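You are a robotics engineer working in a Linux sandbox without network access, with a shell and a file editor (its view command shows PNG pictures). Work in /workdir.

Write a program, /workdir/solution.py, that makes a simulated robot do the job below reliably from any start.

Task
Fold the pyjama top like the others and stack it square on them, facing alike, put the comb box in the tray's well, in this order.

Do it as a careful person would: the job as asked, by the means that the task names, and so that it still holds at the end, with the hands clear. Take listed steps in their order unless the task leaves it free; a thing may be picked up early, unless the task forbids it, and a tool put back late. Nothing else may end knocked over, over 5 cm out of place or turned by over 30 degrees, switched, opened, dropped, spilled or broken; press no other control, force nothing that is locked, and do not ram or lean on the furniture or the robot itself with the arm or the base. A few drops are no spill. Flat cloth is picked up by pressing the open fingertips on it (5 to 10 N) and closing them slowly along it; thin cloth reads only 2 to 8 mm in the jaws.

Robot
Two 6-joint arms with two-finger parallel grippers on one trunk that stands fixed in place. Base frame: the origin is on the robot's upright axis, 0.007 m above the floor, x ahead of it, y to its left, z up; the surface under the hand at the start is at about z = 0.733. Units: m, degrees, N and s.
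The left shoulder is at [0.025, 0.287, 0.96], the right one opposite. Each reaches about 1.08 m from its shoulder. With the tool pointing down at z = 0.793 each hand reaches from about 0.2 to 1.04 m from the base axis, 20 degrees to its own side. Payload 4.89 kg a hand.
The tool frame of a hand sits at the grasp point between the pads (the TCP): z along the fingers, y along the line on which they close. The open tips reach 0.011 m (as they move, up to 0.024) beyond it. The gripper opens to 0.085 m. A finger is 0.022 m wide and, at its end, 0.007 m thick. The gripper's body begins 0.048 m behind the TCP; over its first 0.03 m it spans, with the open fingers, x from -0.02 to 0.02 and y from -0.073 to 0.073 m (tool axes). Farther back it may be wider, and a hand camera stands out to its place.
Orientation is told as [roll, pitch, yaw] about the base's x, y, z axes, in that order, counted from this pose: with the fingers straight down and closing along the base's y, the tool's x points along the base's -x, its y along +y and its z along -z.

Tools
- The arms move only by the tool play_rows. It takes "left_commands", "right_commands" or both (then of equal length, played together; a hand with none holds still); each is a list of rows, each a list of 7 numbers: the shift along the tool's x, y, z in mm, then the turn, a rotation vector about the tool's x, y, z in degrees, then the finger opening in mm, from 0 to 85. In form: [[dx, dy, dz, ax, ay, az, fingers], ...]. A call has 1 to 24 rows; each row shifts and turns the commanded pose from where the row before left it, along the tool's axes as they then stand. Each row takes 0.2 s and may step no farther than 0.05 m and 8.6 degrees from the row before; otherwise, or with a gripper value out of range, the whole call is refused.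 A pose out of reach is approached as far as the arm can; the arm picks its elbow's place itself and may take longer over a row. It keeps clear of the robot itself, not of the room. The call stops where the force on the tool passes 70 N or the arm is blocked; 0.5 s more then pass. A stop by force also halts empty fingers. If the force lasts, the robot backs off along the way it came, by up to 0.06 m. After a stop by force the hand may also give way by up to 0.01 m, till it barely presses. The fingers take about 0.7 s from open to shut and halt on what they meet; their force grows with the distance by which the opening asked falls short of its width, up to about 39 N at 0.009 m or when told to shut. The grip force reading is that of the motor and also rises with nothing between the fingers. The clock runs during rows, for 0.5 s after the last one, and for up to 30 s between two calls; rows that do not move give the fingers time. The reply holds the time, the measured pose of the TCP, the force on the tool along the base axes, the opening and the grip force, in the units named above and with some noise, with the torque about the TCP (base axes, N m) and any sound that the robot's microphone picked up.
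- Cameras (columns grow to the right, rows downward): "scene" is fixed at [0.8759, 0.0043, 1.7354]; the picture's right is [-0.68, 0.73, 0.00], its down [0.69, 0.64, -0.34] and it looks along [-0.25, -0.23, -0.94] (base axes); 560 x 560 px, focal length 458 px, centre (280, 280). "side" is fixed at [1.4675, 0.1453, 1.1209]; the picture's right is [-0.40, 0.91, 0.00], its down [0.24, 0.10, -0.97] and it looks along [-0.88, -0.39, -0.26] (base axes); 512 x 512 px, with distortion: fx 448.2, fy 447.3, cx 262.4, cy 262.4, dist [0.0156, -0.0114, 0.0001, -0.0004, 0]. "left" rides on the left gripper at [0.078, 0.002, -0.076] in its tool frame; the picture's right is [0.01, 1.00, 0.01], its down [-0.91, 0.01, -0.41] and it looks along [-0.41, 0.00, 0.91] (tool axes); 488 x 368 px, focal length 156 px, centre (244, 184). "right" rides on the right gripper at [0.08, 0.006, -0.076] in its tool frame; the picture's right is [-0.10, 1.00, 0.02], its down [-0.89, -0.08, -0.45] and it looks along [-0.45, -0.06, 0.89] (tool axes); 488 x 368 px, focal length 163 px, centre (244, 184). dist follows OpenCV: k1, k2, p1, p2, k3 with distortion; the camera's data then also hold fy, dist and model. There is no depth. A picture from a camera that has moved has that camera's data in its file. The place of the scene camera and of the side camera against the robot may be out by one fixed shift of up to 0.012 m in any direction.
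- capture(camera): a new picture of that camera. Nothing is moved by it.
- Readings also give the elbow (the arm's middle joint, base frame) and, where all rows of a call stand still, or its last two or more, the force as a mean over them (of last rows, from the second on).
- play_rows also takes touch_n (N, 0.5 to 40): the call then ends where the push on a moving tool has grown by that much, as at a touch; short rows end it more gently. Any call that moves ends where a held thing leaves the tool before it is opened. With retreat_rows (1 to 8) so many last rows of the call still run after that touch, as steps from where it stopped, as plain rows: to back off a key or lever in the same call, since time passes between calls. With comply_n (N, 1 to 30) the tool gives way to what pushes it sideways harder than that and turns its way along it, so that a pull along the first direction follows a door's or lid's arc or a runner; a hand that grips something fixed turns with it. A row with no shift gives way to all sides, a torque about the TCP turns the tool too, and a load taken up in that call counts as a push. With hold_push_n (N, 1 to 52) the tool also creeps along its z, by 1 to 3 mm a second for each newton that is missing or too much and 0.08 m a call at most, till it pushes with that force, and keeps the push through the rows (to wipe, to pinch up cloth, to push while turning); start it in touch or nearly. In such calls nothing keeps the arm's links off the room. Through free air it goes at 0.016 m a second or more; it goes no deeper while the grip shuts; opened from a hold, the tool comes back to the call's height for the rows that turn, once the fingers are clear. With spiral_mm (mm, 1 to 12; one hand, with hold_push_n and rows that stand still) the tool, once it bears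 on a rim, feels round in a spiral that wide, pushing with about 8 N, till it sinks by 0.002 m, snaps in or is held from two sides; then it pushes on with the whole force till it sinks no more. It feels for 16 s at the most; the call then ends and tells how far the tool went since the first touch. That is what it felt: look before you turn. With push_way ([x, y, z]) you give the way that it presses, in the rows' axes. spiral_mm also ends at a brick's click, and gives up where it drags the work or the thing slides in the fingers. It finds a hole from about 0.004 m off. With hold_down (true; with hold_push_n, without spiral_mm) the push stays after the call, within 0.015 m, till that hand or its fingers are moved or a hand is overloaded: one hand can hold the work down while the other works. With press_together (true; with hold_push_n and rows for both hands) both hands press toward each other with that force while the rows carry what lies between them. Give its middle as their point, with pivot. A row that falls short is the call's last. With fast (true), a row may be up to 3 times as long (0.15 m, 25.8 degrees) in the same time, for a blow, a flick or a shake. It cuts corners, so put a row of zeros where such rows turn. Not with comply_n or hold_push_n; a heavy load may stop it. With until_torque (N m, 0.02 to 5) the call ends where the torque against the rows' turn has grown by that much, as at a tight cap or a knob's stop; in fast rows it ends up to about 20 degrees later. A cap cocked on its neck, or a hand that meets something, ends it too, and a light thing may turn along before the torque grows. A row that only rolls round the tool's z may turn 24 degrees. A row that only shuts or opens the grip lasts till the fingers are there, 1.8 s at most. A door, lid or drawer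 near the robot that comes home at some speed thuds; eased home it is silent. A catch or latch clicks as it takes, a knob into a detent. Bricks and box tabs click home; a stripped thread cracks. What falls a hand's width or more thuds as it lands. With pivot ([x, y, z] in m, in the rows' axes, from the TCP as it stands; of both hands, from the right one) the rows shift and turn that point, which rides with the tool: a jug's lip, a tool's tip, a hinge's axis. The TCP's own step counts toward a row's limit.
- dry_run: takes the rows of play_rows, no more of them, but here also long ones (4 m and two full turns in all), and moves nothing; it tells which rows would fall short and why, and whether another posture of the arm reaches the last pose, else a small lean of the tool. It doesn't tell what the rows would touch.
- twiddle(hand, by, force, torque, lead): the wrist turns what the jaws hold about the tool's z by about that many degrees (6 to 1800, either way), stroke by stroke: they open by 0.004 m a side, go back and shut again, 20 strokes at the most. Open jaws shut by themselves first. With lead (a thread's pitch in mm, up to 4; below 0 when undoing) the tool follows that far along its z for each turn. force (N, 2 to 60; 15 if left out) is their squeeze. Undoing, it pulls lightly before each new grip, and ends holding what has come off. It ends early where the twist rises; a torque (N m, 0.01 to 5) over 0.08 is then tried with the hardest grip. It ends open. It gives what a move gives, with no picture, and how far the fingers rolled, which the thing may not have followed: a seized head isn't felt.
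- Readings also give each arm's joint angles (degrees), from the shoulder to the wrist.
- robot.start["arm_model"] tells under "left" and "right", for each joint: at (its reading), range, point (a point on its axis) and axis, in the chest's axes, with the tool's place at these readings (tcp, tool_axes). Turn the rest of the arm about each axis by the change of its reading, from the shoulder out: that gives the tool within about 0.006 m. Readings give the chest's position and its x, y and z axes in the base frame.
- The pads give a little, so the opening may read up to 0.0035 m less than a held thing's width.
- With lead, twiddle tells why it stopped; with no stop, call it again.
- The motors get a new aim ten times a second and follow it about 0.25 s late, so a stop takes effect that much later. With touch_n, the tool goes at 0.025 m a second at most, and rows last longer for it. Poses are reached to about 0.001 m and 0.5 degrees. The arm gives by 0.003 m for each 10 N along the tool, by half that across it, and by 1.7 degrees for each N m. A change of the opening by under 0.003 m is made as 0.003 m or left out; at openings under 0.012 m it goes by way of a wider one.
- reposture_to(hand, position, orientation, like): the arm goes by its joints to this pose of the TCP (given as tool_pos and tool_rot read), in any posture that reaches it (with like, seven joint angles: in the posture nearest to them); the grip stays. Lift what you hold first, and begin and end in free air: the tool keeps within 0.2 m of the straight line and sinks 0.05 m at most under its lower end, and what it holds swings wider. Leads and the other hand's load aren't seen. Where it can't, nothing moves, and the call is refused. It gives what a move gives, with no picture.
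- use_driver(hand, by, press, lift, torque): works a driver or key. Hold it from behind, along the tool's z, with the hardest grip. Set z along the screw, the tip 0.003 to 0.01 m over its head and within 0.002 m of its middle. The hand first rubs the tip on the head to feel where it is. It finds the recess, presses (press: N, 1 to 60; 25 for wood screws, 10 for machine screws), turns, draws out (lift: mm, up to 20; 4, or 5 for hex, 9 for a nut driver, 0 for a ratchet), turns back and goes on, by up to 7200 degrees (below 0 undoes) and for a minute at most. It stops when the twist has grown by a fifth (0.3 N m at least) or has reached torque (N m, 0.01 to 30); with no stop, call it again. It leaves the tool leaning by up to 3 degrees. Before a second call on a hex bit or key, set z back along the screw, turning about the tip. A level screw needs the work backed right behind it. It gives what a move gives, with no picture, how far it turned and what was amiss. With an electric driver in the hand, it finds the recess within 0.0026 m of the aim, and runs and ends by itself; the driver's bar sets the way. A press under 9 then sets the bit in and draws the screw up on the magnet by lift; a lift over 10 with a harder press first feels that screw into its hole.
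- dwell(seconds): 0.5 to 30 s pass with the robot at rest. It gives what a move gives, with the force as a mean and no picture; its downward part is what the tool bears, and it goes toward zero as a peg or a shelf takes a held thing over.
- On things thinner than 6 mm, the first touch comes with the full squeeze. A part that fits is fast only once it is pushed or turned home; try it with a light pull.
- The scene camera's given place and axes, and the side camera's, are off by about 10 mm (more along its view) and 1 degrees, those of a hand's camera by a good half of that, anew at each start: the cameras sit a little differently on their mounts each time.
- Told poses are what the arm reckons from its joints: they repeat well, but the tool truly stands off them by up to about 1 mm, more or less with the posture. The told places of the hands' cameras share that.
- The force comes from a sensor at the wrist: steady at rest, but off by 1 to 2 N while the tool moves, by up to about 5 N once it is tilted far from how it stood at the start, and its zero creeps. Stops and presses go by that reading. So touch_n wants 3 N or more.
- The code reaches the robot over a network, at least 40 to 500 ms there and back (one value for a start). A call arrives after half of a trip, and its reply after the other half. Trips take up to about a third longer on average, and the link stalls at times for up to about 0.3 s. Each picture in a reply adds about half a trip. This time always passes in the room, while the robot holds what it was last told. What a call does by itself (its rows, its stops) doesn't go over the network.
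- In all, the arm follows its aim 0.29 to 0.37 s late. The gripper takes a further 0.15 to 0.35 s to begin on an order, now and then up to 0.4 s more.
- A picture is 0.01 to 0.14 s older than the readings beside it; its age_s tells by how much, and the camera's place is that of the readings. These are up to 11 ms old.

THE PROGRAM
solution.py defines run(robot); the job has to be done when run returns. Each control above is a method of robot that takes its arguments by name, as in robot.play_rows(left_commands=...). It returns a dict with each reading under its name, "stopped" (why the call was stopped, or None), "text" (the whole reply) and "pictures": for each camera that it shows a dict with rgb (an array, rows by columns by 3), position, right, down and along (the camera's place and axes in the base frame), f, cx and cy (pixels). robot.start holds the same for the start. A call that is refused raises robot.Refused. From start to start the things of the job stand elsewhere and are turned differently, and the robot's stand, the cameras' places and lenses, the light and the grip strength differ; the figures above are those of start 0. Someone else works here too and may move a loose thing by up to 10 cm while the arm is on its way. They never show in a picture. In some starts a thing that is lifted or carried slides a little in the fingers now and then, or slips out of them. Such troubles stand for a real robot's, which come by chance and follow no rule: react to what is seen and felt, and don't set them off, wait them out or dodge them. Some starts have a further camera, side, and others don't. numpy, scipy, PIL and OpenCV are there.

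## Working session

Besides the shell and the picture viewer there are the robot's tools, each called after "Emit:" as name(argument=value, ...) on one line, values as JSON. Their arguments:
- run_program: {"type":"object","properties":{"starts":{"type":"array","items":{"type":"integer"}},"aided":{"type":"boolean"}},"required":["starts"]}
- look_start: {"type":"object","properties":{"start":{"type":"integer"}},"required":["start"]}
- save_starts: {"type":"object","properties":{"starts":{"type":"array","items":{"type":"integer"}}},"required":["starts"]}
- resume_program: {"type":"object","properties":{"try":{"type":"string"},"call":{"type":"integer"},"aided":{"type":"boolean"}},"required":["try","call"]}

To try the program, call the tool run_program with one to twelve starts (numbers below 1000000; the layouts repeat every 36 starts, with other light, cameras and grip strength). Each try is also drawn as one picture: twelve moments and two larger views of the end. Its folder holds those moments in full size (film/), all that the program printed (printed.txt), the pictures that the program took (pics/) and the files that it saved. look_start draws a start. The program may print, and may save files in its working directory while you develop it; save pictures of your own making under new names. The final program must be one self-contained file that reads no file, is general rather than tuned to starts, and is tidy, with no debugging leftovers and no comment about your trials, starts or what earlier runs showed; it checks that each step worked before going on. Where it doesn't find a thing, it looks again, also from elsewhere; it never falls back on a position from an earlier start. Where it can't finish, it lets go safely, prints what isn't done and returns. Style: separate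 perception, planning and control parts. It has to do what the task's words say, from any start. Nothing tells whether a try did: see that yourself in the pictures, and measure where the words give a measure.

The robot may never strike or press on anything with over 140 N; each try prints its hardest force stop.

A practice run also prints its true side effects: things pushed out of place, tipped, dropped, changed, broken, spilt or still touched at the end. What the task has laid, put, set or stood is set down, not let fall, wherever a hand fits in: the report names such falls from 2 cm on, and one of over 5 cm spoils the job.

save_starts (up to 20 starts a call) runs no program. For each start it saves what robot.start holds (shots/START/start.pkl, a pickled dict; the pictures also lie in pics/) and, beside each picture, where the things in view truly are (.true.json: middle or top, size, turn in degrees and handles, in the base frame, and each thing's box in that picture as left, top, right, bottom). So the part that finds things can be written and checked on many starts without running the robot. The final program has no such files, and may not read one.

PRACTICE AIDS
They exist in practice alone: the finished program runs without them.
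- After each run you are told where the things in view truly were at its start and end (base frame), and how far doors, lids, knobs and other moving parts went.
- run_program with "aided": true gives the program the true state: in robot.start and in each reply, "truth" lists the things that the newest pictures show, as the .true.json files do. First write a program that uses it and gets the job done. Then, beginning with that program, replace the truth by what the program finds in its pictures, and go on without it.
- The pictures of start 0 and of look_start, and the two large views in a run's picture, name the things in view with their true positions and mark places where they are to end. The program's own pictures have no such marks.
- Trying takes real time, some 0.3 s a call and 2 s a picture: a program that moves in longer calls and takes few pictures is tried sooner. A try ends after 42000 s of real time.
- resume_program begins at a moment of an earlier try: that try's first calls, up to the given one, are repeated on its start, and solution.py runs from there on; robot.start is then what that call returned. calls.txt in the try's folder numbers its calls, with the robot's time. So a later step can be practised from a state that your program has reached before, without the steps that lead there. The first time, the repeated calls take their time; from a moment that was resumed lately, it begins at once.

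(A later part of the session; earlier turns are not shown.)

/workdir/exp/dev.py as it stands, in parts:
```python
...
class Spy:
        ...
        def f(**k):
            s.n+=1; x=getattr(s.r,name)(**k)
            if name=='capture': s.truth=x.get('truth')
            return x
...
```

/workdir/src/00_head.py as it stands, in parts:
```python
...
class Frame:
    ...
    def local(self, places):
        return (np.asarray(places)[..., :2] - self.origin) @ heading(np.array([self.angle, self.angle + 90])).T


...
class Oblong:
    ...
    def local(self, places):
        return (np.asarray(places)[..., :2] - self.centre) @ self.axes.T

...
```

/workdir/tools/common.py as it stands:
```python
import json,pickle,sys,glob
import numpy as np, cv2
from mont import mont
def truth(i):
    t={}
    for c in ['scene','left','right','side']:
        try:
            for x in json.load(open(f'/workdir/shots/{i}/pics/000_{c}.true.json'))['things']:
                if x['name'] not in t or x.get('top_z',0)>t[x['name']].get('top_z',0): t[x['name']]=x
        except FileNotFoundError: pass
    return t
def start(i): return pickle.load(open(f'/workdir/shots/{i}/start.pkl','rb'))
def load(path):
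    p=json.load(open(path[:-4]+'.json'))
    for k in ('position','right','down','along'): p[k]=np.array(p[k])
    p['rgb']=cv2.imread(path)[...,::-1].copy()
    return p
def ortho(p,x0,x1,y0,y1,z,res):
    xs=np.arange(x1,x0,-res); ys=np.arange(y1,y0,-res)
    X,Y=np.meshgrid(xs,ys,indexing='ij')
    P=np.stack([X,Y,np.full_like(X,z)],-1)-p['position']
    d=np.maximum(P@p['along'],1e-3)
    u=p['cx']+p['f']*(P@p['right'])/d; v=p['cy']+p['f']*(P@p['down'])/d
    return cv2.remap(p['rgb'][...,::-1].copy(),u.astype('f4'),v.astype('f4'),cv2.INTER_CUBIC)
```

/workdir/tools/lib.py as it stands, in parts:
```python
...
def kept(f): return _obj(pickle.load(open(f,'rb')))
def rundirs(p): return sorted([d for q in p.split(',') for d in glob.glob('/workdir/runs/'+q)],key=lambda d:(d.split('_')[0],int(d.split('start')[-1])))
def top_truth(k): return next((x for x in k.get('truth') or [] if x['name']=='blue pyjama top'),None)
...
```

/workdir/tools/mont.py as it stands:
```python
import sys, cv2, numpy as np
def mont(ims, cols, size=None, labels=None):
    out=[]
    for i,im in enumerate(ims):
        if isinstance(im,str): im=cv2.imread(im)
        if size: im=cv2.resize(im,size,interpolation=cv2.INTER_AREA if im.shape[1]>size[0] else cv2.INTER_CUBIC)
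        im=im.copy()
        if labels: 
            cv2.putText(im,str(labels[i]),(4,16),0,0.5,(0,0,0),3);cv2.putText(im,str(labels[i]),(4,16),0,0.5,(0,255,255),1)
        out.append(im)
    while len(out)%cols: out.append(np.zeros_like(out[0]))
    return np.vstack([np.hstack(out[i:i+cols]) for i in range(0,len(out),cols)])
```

View /workdir/view/a.png

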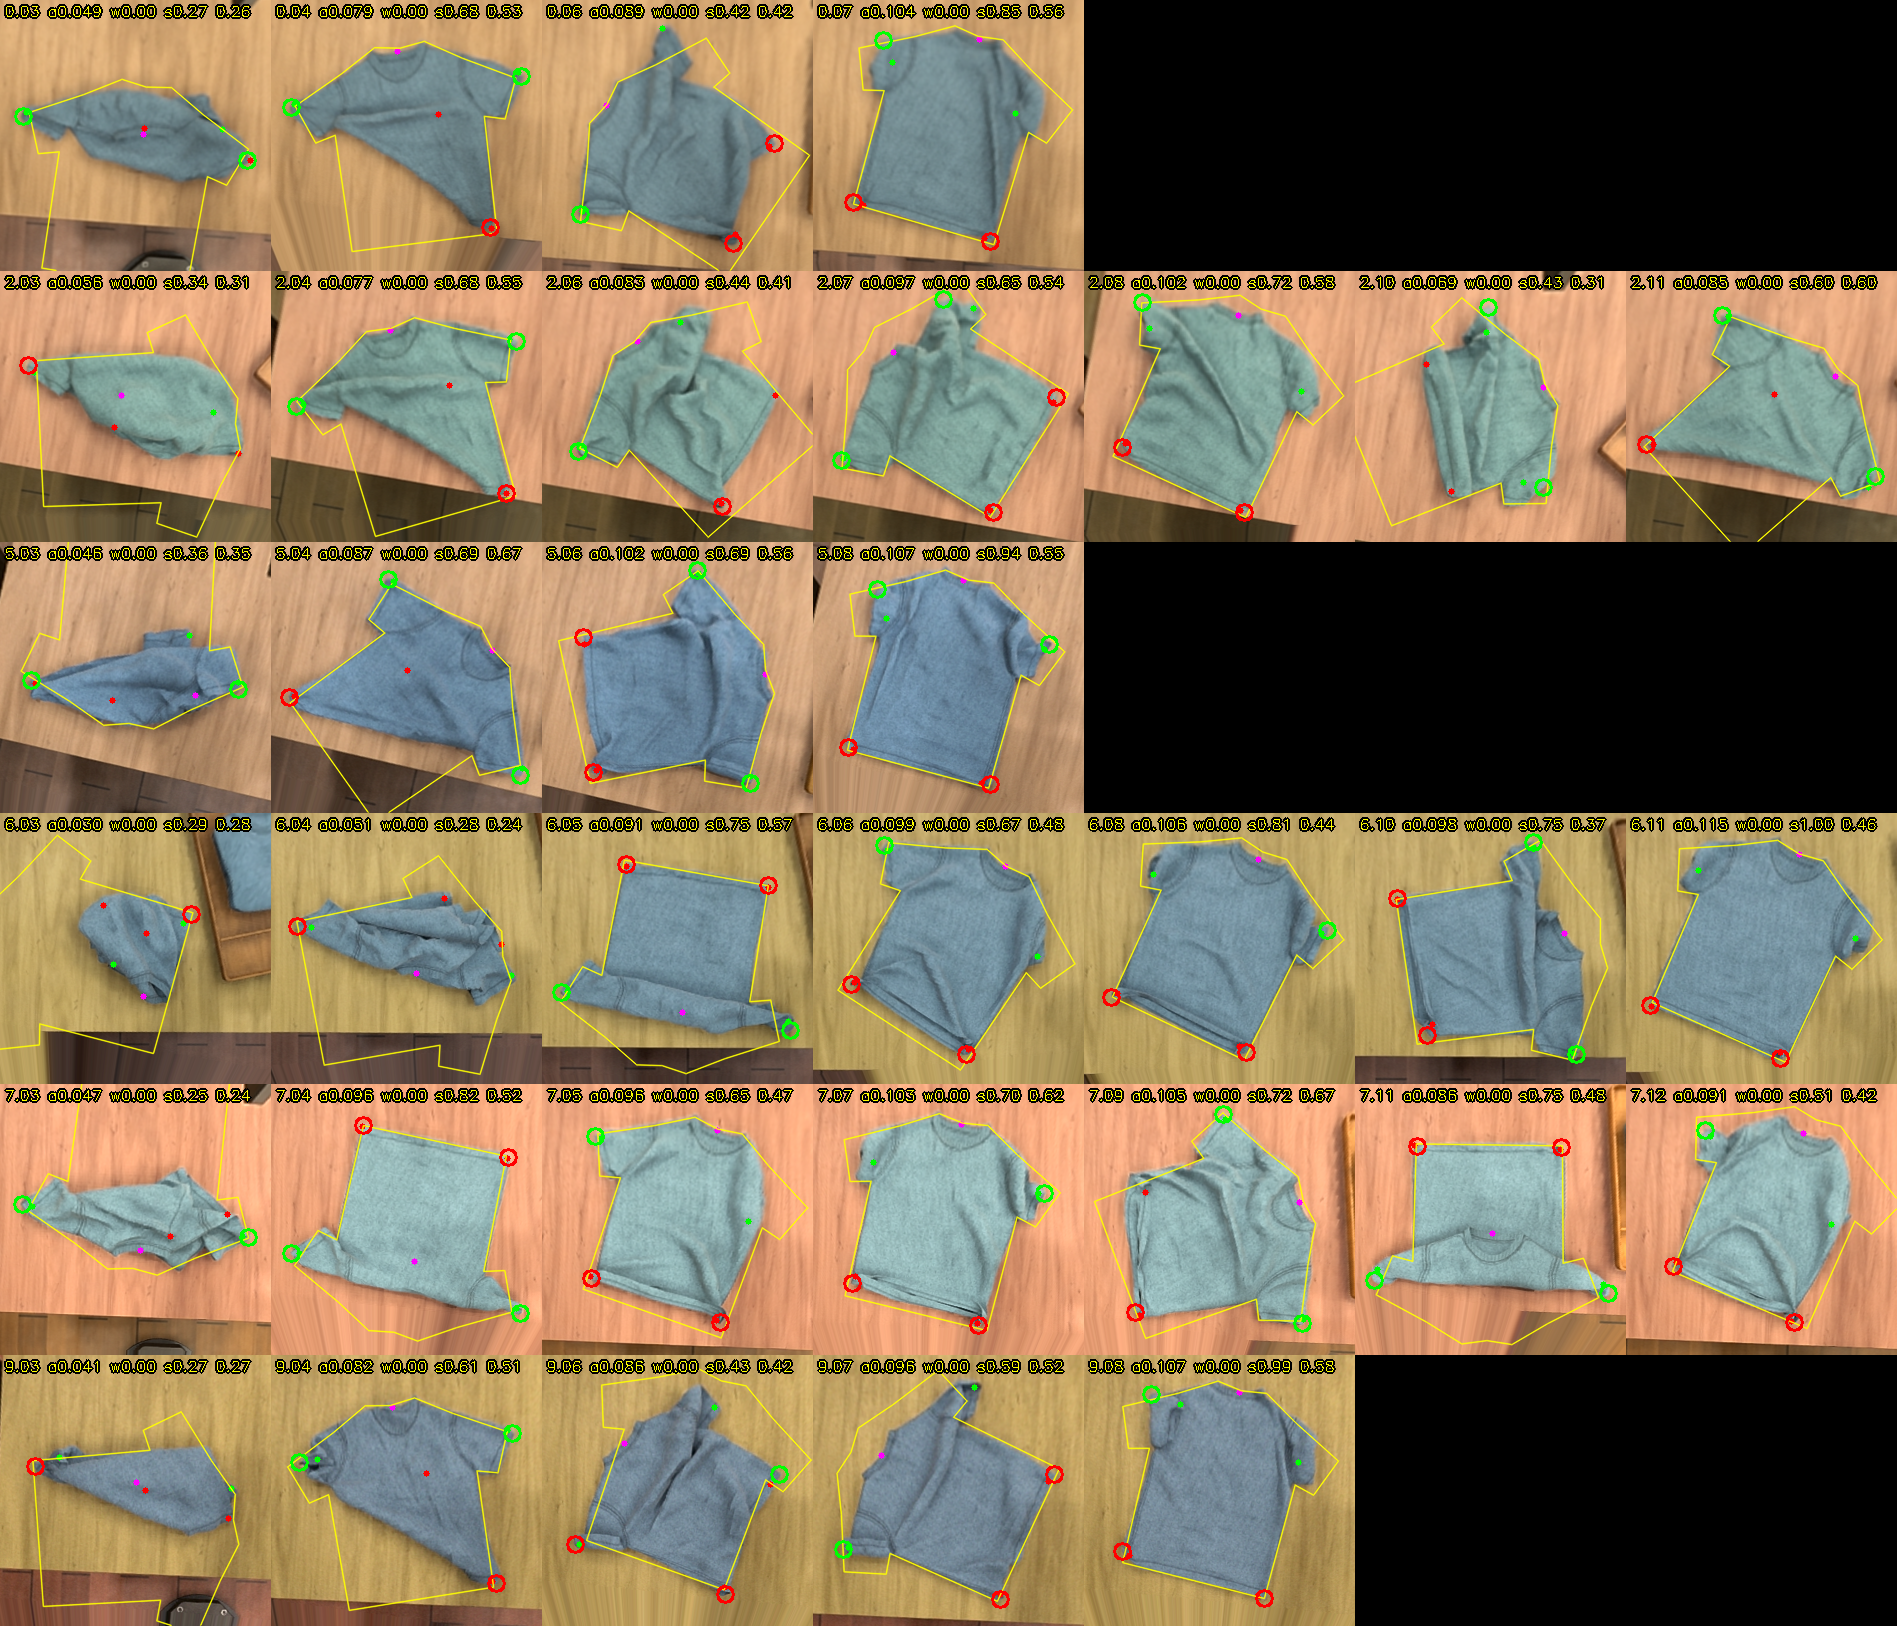

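```bash
cd /workdir; ls runs | head -40 | tr '\n' ' '; echo; cat exp/e7.py exp/e8.py; ls runs/008_start32 runs/008_start32/pics | head -60 | tr '\n' ' '; grep -h "lies_open\|blue" runs/008_start32/log.txt | tail -4 | cut -c1-900; grep -h "lies_open\|blue" runs/009*/log.txt | tail -3 | cut -c1-900
```

```text
003_start0 004_start1 004_start2 004_start3 004_start4 005_start1 005_start15 005_start18 005_start19 005_start20 005_start22 005_start25 005_start28 005_start3 005_start30 005_start31 005_start32 006_start32 007_start32 008_start32 009_start32 010_start38 010_start41 010_start47 010_start53 010_start57 010_start60 010_start62 010_start63 010_start64 010_start67 011_start0 011_start2 011_start21 011_start26 011_start27 011_start28 011_start5 011_start6 011_start7 
def run(robot):
    a=Arms(robot); T=TABLE(); z0=T['z']; h='left'; r=a.reach[h]
    t=TRUTH(robot.start); c=np.array(t['corners'])[:,:2]; c=c[np.argsort(-c[:,0])[:2]]
    m=c.mean(0); u=across(unit(c[0]-c[1])); u*=np.sign(u[0]); LOG(m,u)
    p=m-u*.012
    R=pinch_axes(a,h,[at(p,z0)],u)
    a.move({h:tip_aim(at(p,z0+.07),R,55)},{h:tip_aim(at(p,z0+.02),R)},{h:tip_aim(at(p,z0+.004),R),'rows':2}); SAY(a,'down')
    robot.capture(camera='left')
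    a.move({h:Aim(opening=0),'rows':5},{h:Aim(),'rows':1},hold_push_n=7); SAY(a,'shut')
    robot.capture(camera='left')
    a.move({h:tip_aim(at(p-u*.03,z0+.08),R),'rows':3},{h:tip_aim(at(p-u*.13,z0+.2),R),'rows':4},{h:tip_aim(at(p-u*.1,z0+.28),R),'rows':3}); SAY(a,'up')
    robot.capture(camera='side')
    v=heading(-11); N=np.array([.815,-.047]); zp=z0+.04
    s=-np.sign(R[:2,1]@u)
    def P(d,z,lean):
        z_=at(v*np.sin(np.radians(lean)),-np.cos(np.radians(lean)))
        A=tip_aim(at(N+v*d,zp+z),tool_axes(z_,s*at(v))); LOG('slack',r.slack(A.pos,z_)); return A
    a.move({h:P(.2,.21,35)}); SAY(a,'over')
    robot.capture(camera='side')
    a.move({h:P(.19,.17,35),'rows':2},{h:P(.13,.135,40),'rows':3}); robot.capture(camera='side')
    a.move({h:P(.06,.075,45),'rows':3},{h:P(.02,.012,55),'rows':4}); SAY(a,'laid')
    robot.capture(camera='side')
    q=a.pos(h); z_=a.axes(h)[:,2]
    a.move({h:Aim(q-z_*.006,opening=22),'rows':3},{h:Aim(q-z_*.012),'rows':2},{h:Aim(q-z_*.09),'rows':4}); SAY(a,'released')
    look(a,N+v*.02,z0+.02)
def run(robot):
    a=Arms(robot)
    pickle.dump(robot.start,open('start.pkl','wb'))
    for d,lean,roll,y in ((.46,18,0,.25),(.30,10,100,.3),(.30,10,-100,.3),(.2,0,0,.3)):
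        leg={}
        for h,s in zip(HANDS,(1,-1)):
            t=np.array([.80,s*y,.74]); R=a.reach[h].leaning(t,lean,roll); leg[h]=Aim(t-d*R[:,2],R)
        a.move(leg,fast=True); SAY(a)
        for h in HANDS: robot.capture(camera=h)
    for h in HANDS: robot.capture(camera=h)
runs/008_start32: calls.txt film film.png log.txt pics printed.txt solution.py  runs/008_start32/pics: 040_scene.json 040_scene.png 045_side.json 045_side.png 049_left.json 049_left.png 050_side.json 050_side.png 055_side.json 055_side.png 059_left.json 059_left.png 060_side.json 060_side.png 066_side.json 066_side.png 069_left.json 069_left.png 070_side.json 070_side.png   102 {'name': 'blue pyjama top', 'centre': [0.755, 0.226, 0.75], 'corners': [[0.548, 0.326, 0.757], [0.573, 0.107, 0.749], [0.869, 0.052, 0.747], [0.937, 0.312, 0.751]], 'top_z': 0.778, 'own_corners': [[0.546, 0.282, 0.751], [0.571, 0.117, 0.753], [0.874, 0.06, 0.753], [0.836, 0.192, 0.767]], 'lies_open': 0.7, 'neck': [0.929, 0.266, 0.744]}
  228 {'name': 'blue pyjama top', 'centre': [0.756, 0.251, 0.753], 'corners': [[0.549, 0.323, 0.756], [0.578, 0.166, 0.762], [0.932, 0.195, 0.746], [0.938, 0.307, 0.752]], 'top_z': 0.788, 'own_corners': [[0.548, 0.279, 0.752], [0.622, 0.142, 0.753], [0.862, 0.23, 0.782], [0.827, 0.226, 0.763]], 'lies_open': 0.46, 'neck': [0.93, 0.261, 0.744]}
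  300 {'name': 'blue pyjama top', 'centre': [0.668, 0.249, 0.762], 'corners': [[0.555, 0.326, 0.755], [0.581, 0.17, 0.764], [0.739, 0.182, 0.769], [0.742, 0.328, 0.764]], 'top_z': 0.805, 'own_corners': [[0.555, 0.278, 0.756], [0.628, 0.149, 0.753], [0.676, 0.222, 0.751], [0.68, 0.206, 0.765]], 'lies_open': 0.26, 'neck': [0.576, 0.252, 0.756]}
  573 {'name': 'blue pyjama top', 'centre': [0.882, -0.038, 0.805], 'corners': [[0.955, 0.031, 0.797], [0.81, 0.012, 0.782], [0.82, -0.121, 0.801], [0.99, -0.087, 0.794]], 'top_z': 0.836, 'own_corners': [[1.003, -0.045, 0.807], [0.975, 0.0, 0.802], [0.88, -0.006, 0.796], [0.867, 0.003, 0.807]], 'lies_open': 0.21, 'neck': [0.962, -0.038, 0.816]}
```

```bash
cd /workdir/tools; python3 -c "
from lib import *
k=kept('/workdir/runs/013_start5/k08_look.pkl')
for x in k['truth']: print(x)
"; cat ../shots/0/pics/*scene.true.json 2>/dev/null | python3 -c "
import json,sys
for x in json.load(sys.stdin): print(x)" | cut -c1-900
```

```text
{'name': 'blue pyjama top', 'centre': [0.847, 0.077, 0.747], 'corners': [[0.701, 0.259, 0.744], [0.634, -0.013, 0.744], [0.892, -0.119, 0.763], [0.997, 0.205, 0.746]], 'top_z': 0.768, 'own_corners': [[0.632, 0.005, 0.753], [0.697, 0.25, 0.744], [0.949, 0.187, 0.743], [0.89, -0.116, 0.749]], 'lies_open': 0.84, 'neck': [1.021, 0.039, 0.743]}
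{'name': 'comb box', 'centre': [0.729, -0.665, 0.751], 'size': [0.114, 0.033, 0.019], 'yaw': -112.0, 'tilt': 0, 'foot_top_z': [0.742, 0.761]}
{'name': "tray's well", 'top': [0.647, -0.368, 0.747], 'size': [0.233, 0.065], 'yaw': -102.0}
{'name': 'folded pyjama top', 'centre': [0.808, -0.402, 0.776], 'corners': [[0.917, -0.368, 0.782], [0.724, -0.318, 0.775], [0.698, -0.445, 0.772], [0.863, -0.502, 0.784]], 'top_z': 0.786}
{'name': 'bamboo tray', 'centre': [0.776, -0.397, 0.752], 'size': [0.248, 0.342, 0.02], 'yaw': -102.0, 'tilt': 0, 'foot_top_z': [0.742, 0.761]}
{'name': 'folded pyjama top', 'centre': [0.811, -0.405, 0.756], 'corners': [[0.901, -0.344, 0.763], [0.729, -0.32, 0.757], [0.7, -0.446, 0.754], [0.863, -0.506, 0.765]], 'top_z': 0.766}
time_s
things
```

```bash
cd /workdir/tools; cat mont.py; ls ../runs/009_start32/pics; python3 - <<'E'
from lib import *
fs=sorted(glob.glob('/workdir/runs/008_start32/pics/*left.png'))+sorted(glob.glob('/workdir/runs/009_start32/pics/*left.png'))
ims=[cv2.resize(cv2.imread(f)[20:300,100:390],None,fx=2,fy=2,interpolation=cv2.INTER_CUBIC) for f in fs]
cv2.imwrite('../view/a.png',mont(ims,3,None,[f[-12:] for f in fs]))
E
```

```text
import sys, cv2, numpy as np
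def mont(ims, cols, size=None, labels=None):
    out=[]
    for i,im in enumerate(ims):
        if isinstance(im,str): im=cv2.imread(im)
        if size: im=cv2.resize(im,size,interpolation=cv2.INTER_AREA if im.shape[1]>size[0] else cv2.INTER_CUBIC)
        im=im.copy()
        if labels: 
            cv2.putText(im,str(labels[i]),(4,16),0,0.5,(0,0,0),3);cv2.putText(im,str(labels[i]),(4,16),0,0.5,(0,255,255),1)
        out.append(im)
    while len(out)%cols: out.append(np.zeros_like(out[0]))
    return np.vstack([np.hstack(out[i:i+cols]) for i in range(0,len(out),cols)])
071_side.json
071_side.png
074_left.json
074_left.png
076_left.json
076_left.png
079_side.json
079_side.png
081_side.json
081_side.png
084_side.json
084_side.png
086_side.json
086_side.png
090_left.json
090_left.png
091_side.json
091_side.png
```

View /workdir/view/a.png

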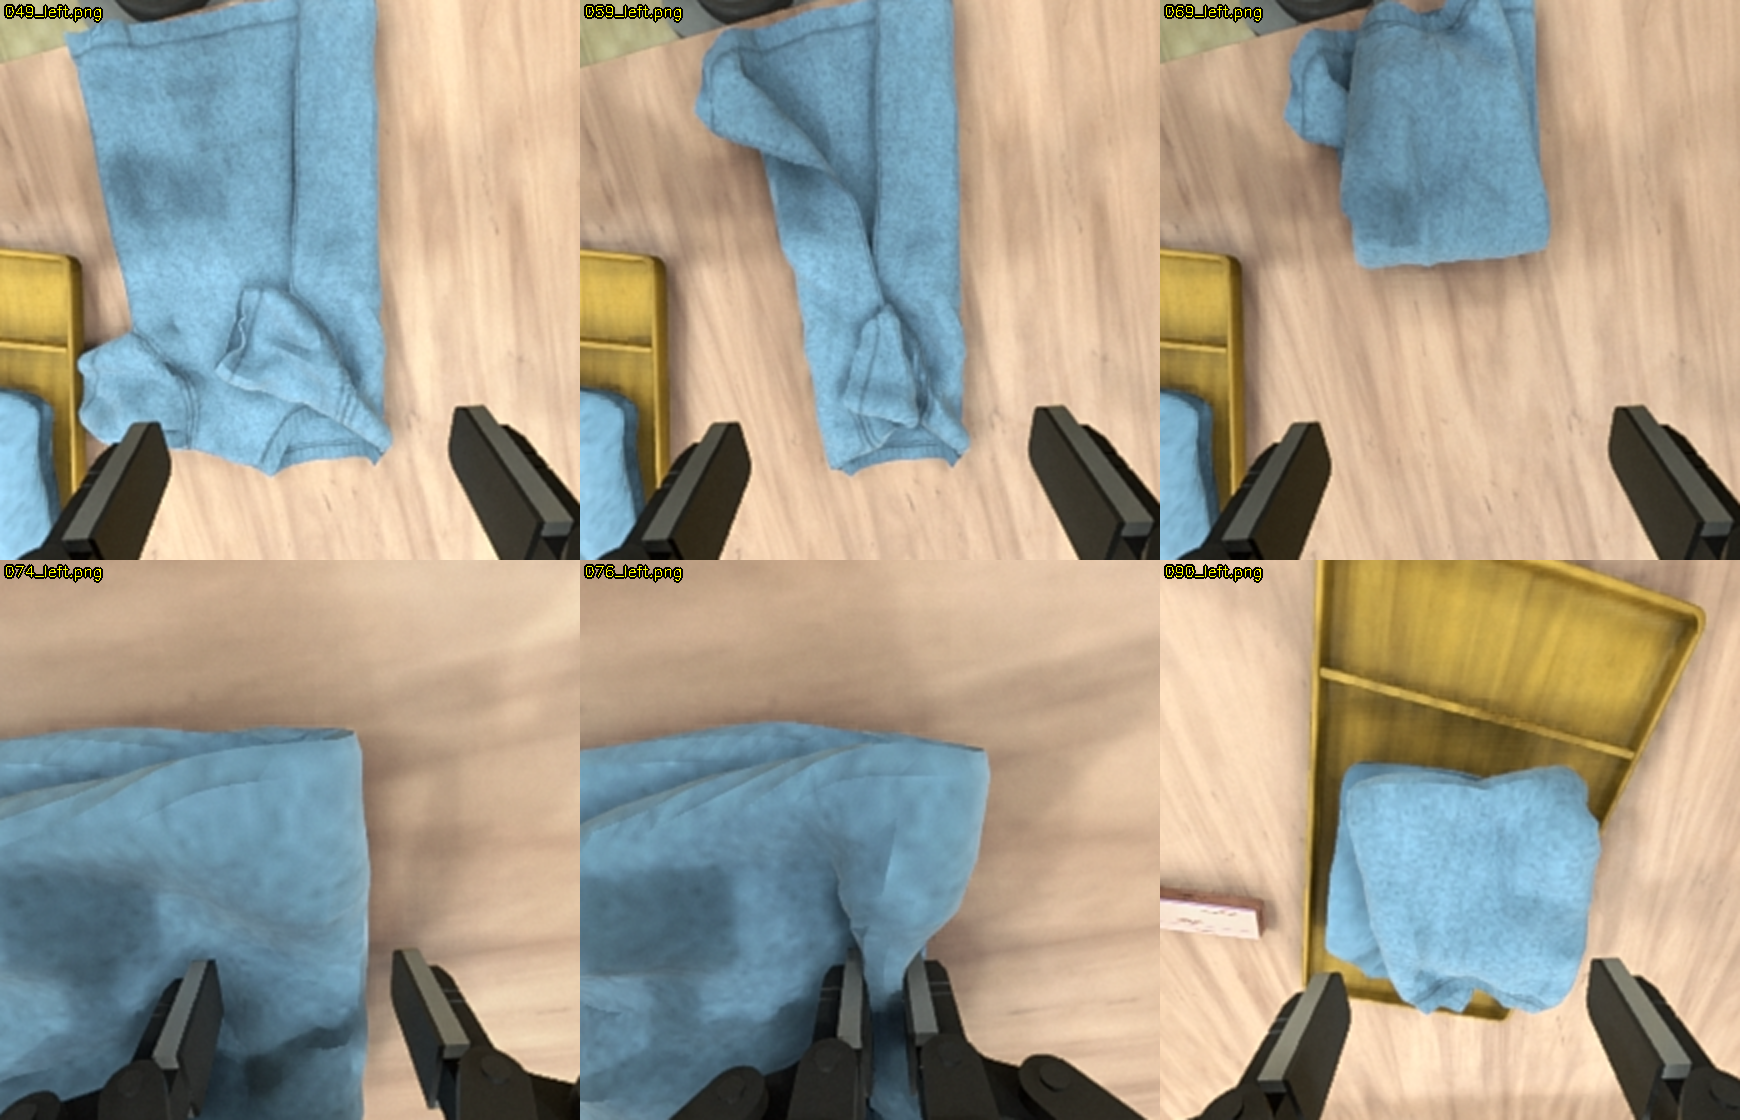

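View /workdir/runs/009_start32/film.png

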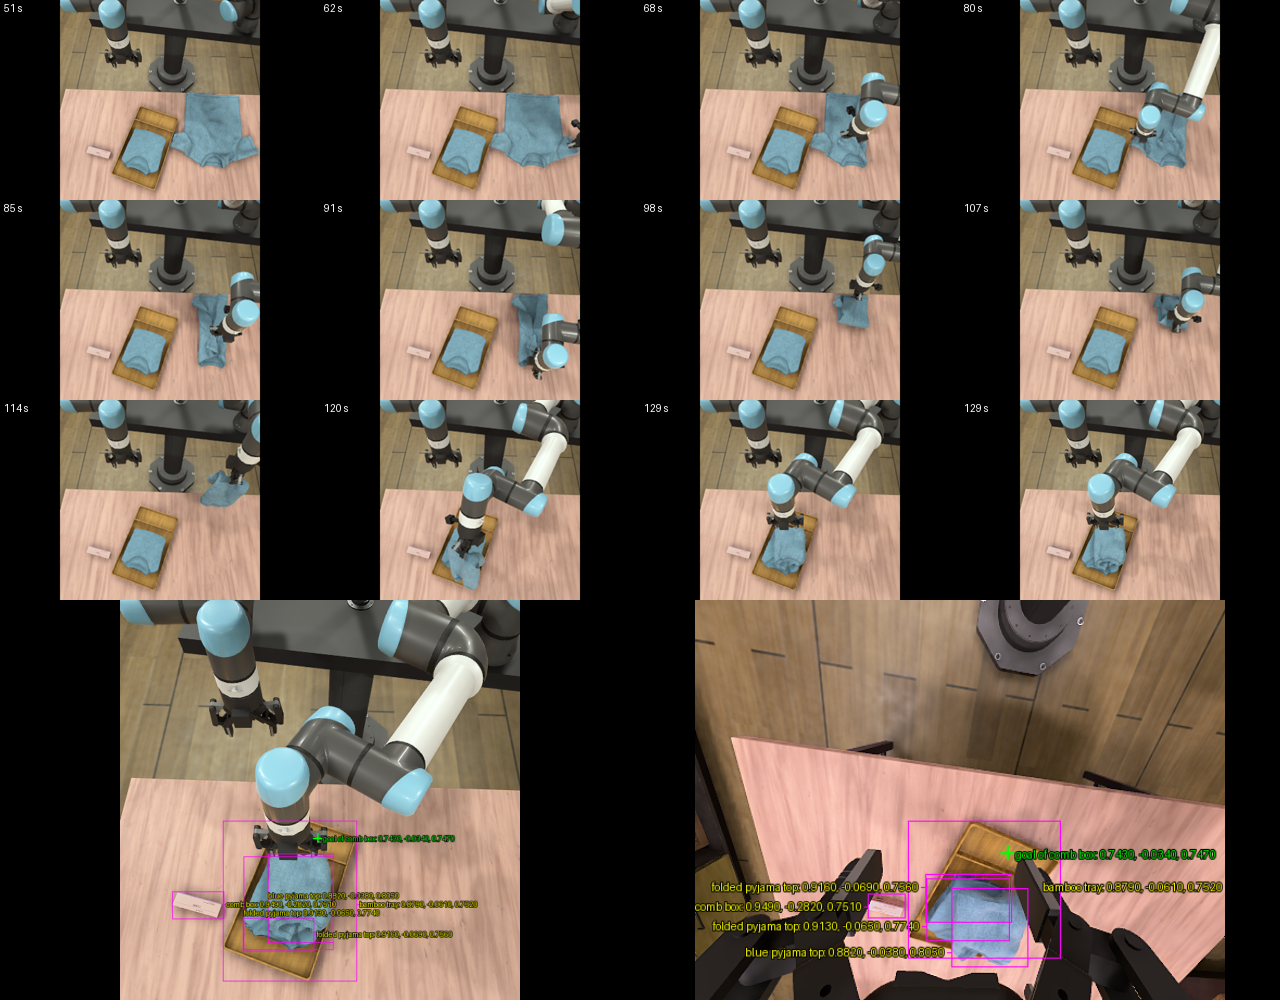

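```bash
cd /workdir/tools; python3 looks.py '013_start11,013_start17,013_start21,013_start26,013_start27,013_start28' 7 1; python3 - <<'E'
from lib import *
for d in rundirs('013*'):
    for f in sorted(glob.glob(d+'/k*_neck.pkl')):
        k=kept(f); t=top_truth(k); c=np.array(t['own_corners'])[:,:2]; n=np.array(t['neck'])[:2]
        l=k['frame'].local(c); print(f.split('start')[1][:6],'%.3f'%k['clarity'],'up' if l[3,1]>l[2,1] else 'down',end=' | ')
E
```

```text
0/k05_ 0.052 up | 0/k08_ -0.001 down | 2/k05_ 0.056 up | 2/k09_ -0.000 down | 2/k12_ -0.002 down | 5/k05_ 0.054 up | 5/k07_ 0.009 down | 5/k09_ -0.005 down | 6/k07_ 0.052 up | 6/k09_ 0.046 up | 6/k12_ 0.046 up | 7/k06_ 0.046 up | 7/k08_ 0.050 up | 7/k10_ 0.071 up | 9/k05_ 0.049 up | 9/k09_ 0.004 down | 11/k06 0.052 up | 11/k08 0.064 up | 11/k10 0.066 up | 11/k12 0.041 up | 11/k14 -0.001 down | 17/k05 0.051 up | 17/k09 0.002 down | 21/k06 0.001 down | 21/k08 -0.004 down | 26/k09 -0.008 down | 27/k06 -0.002 down | 27/k08 -0.003 down | 28/k05 0.050 up | 28/k07 -0.001 down | 28/k09 0.050 up | 
```

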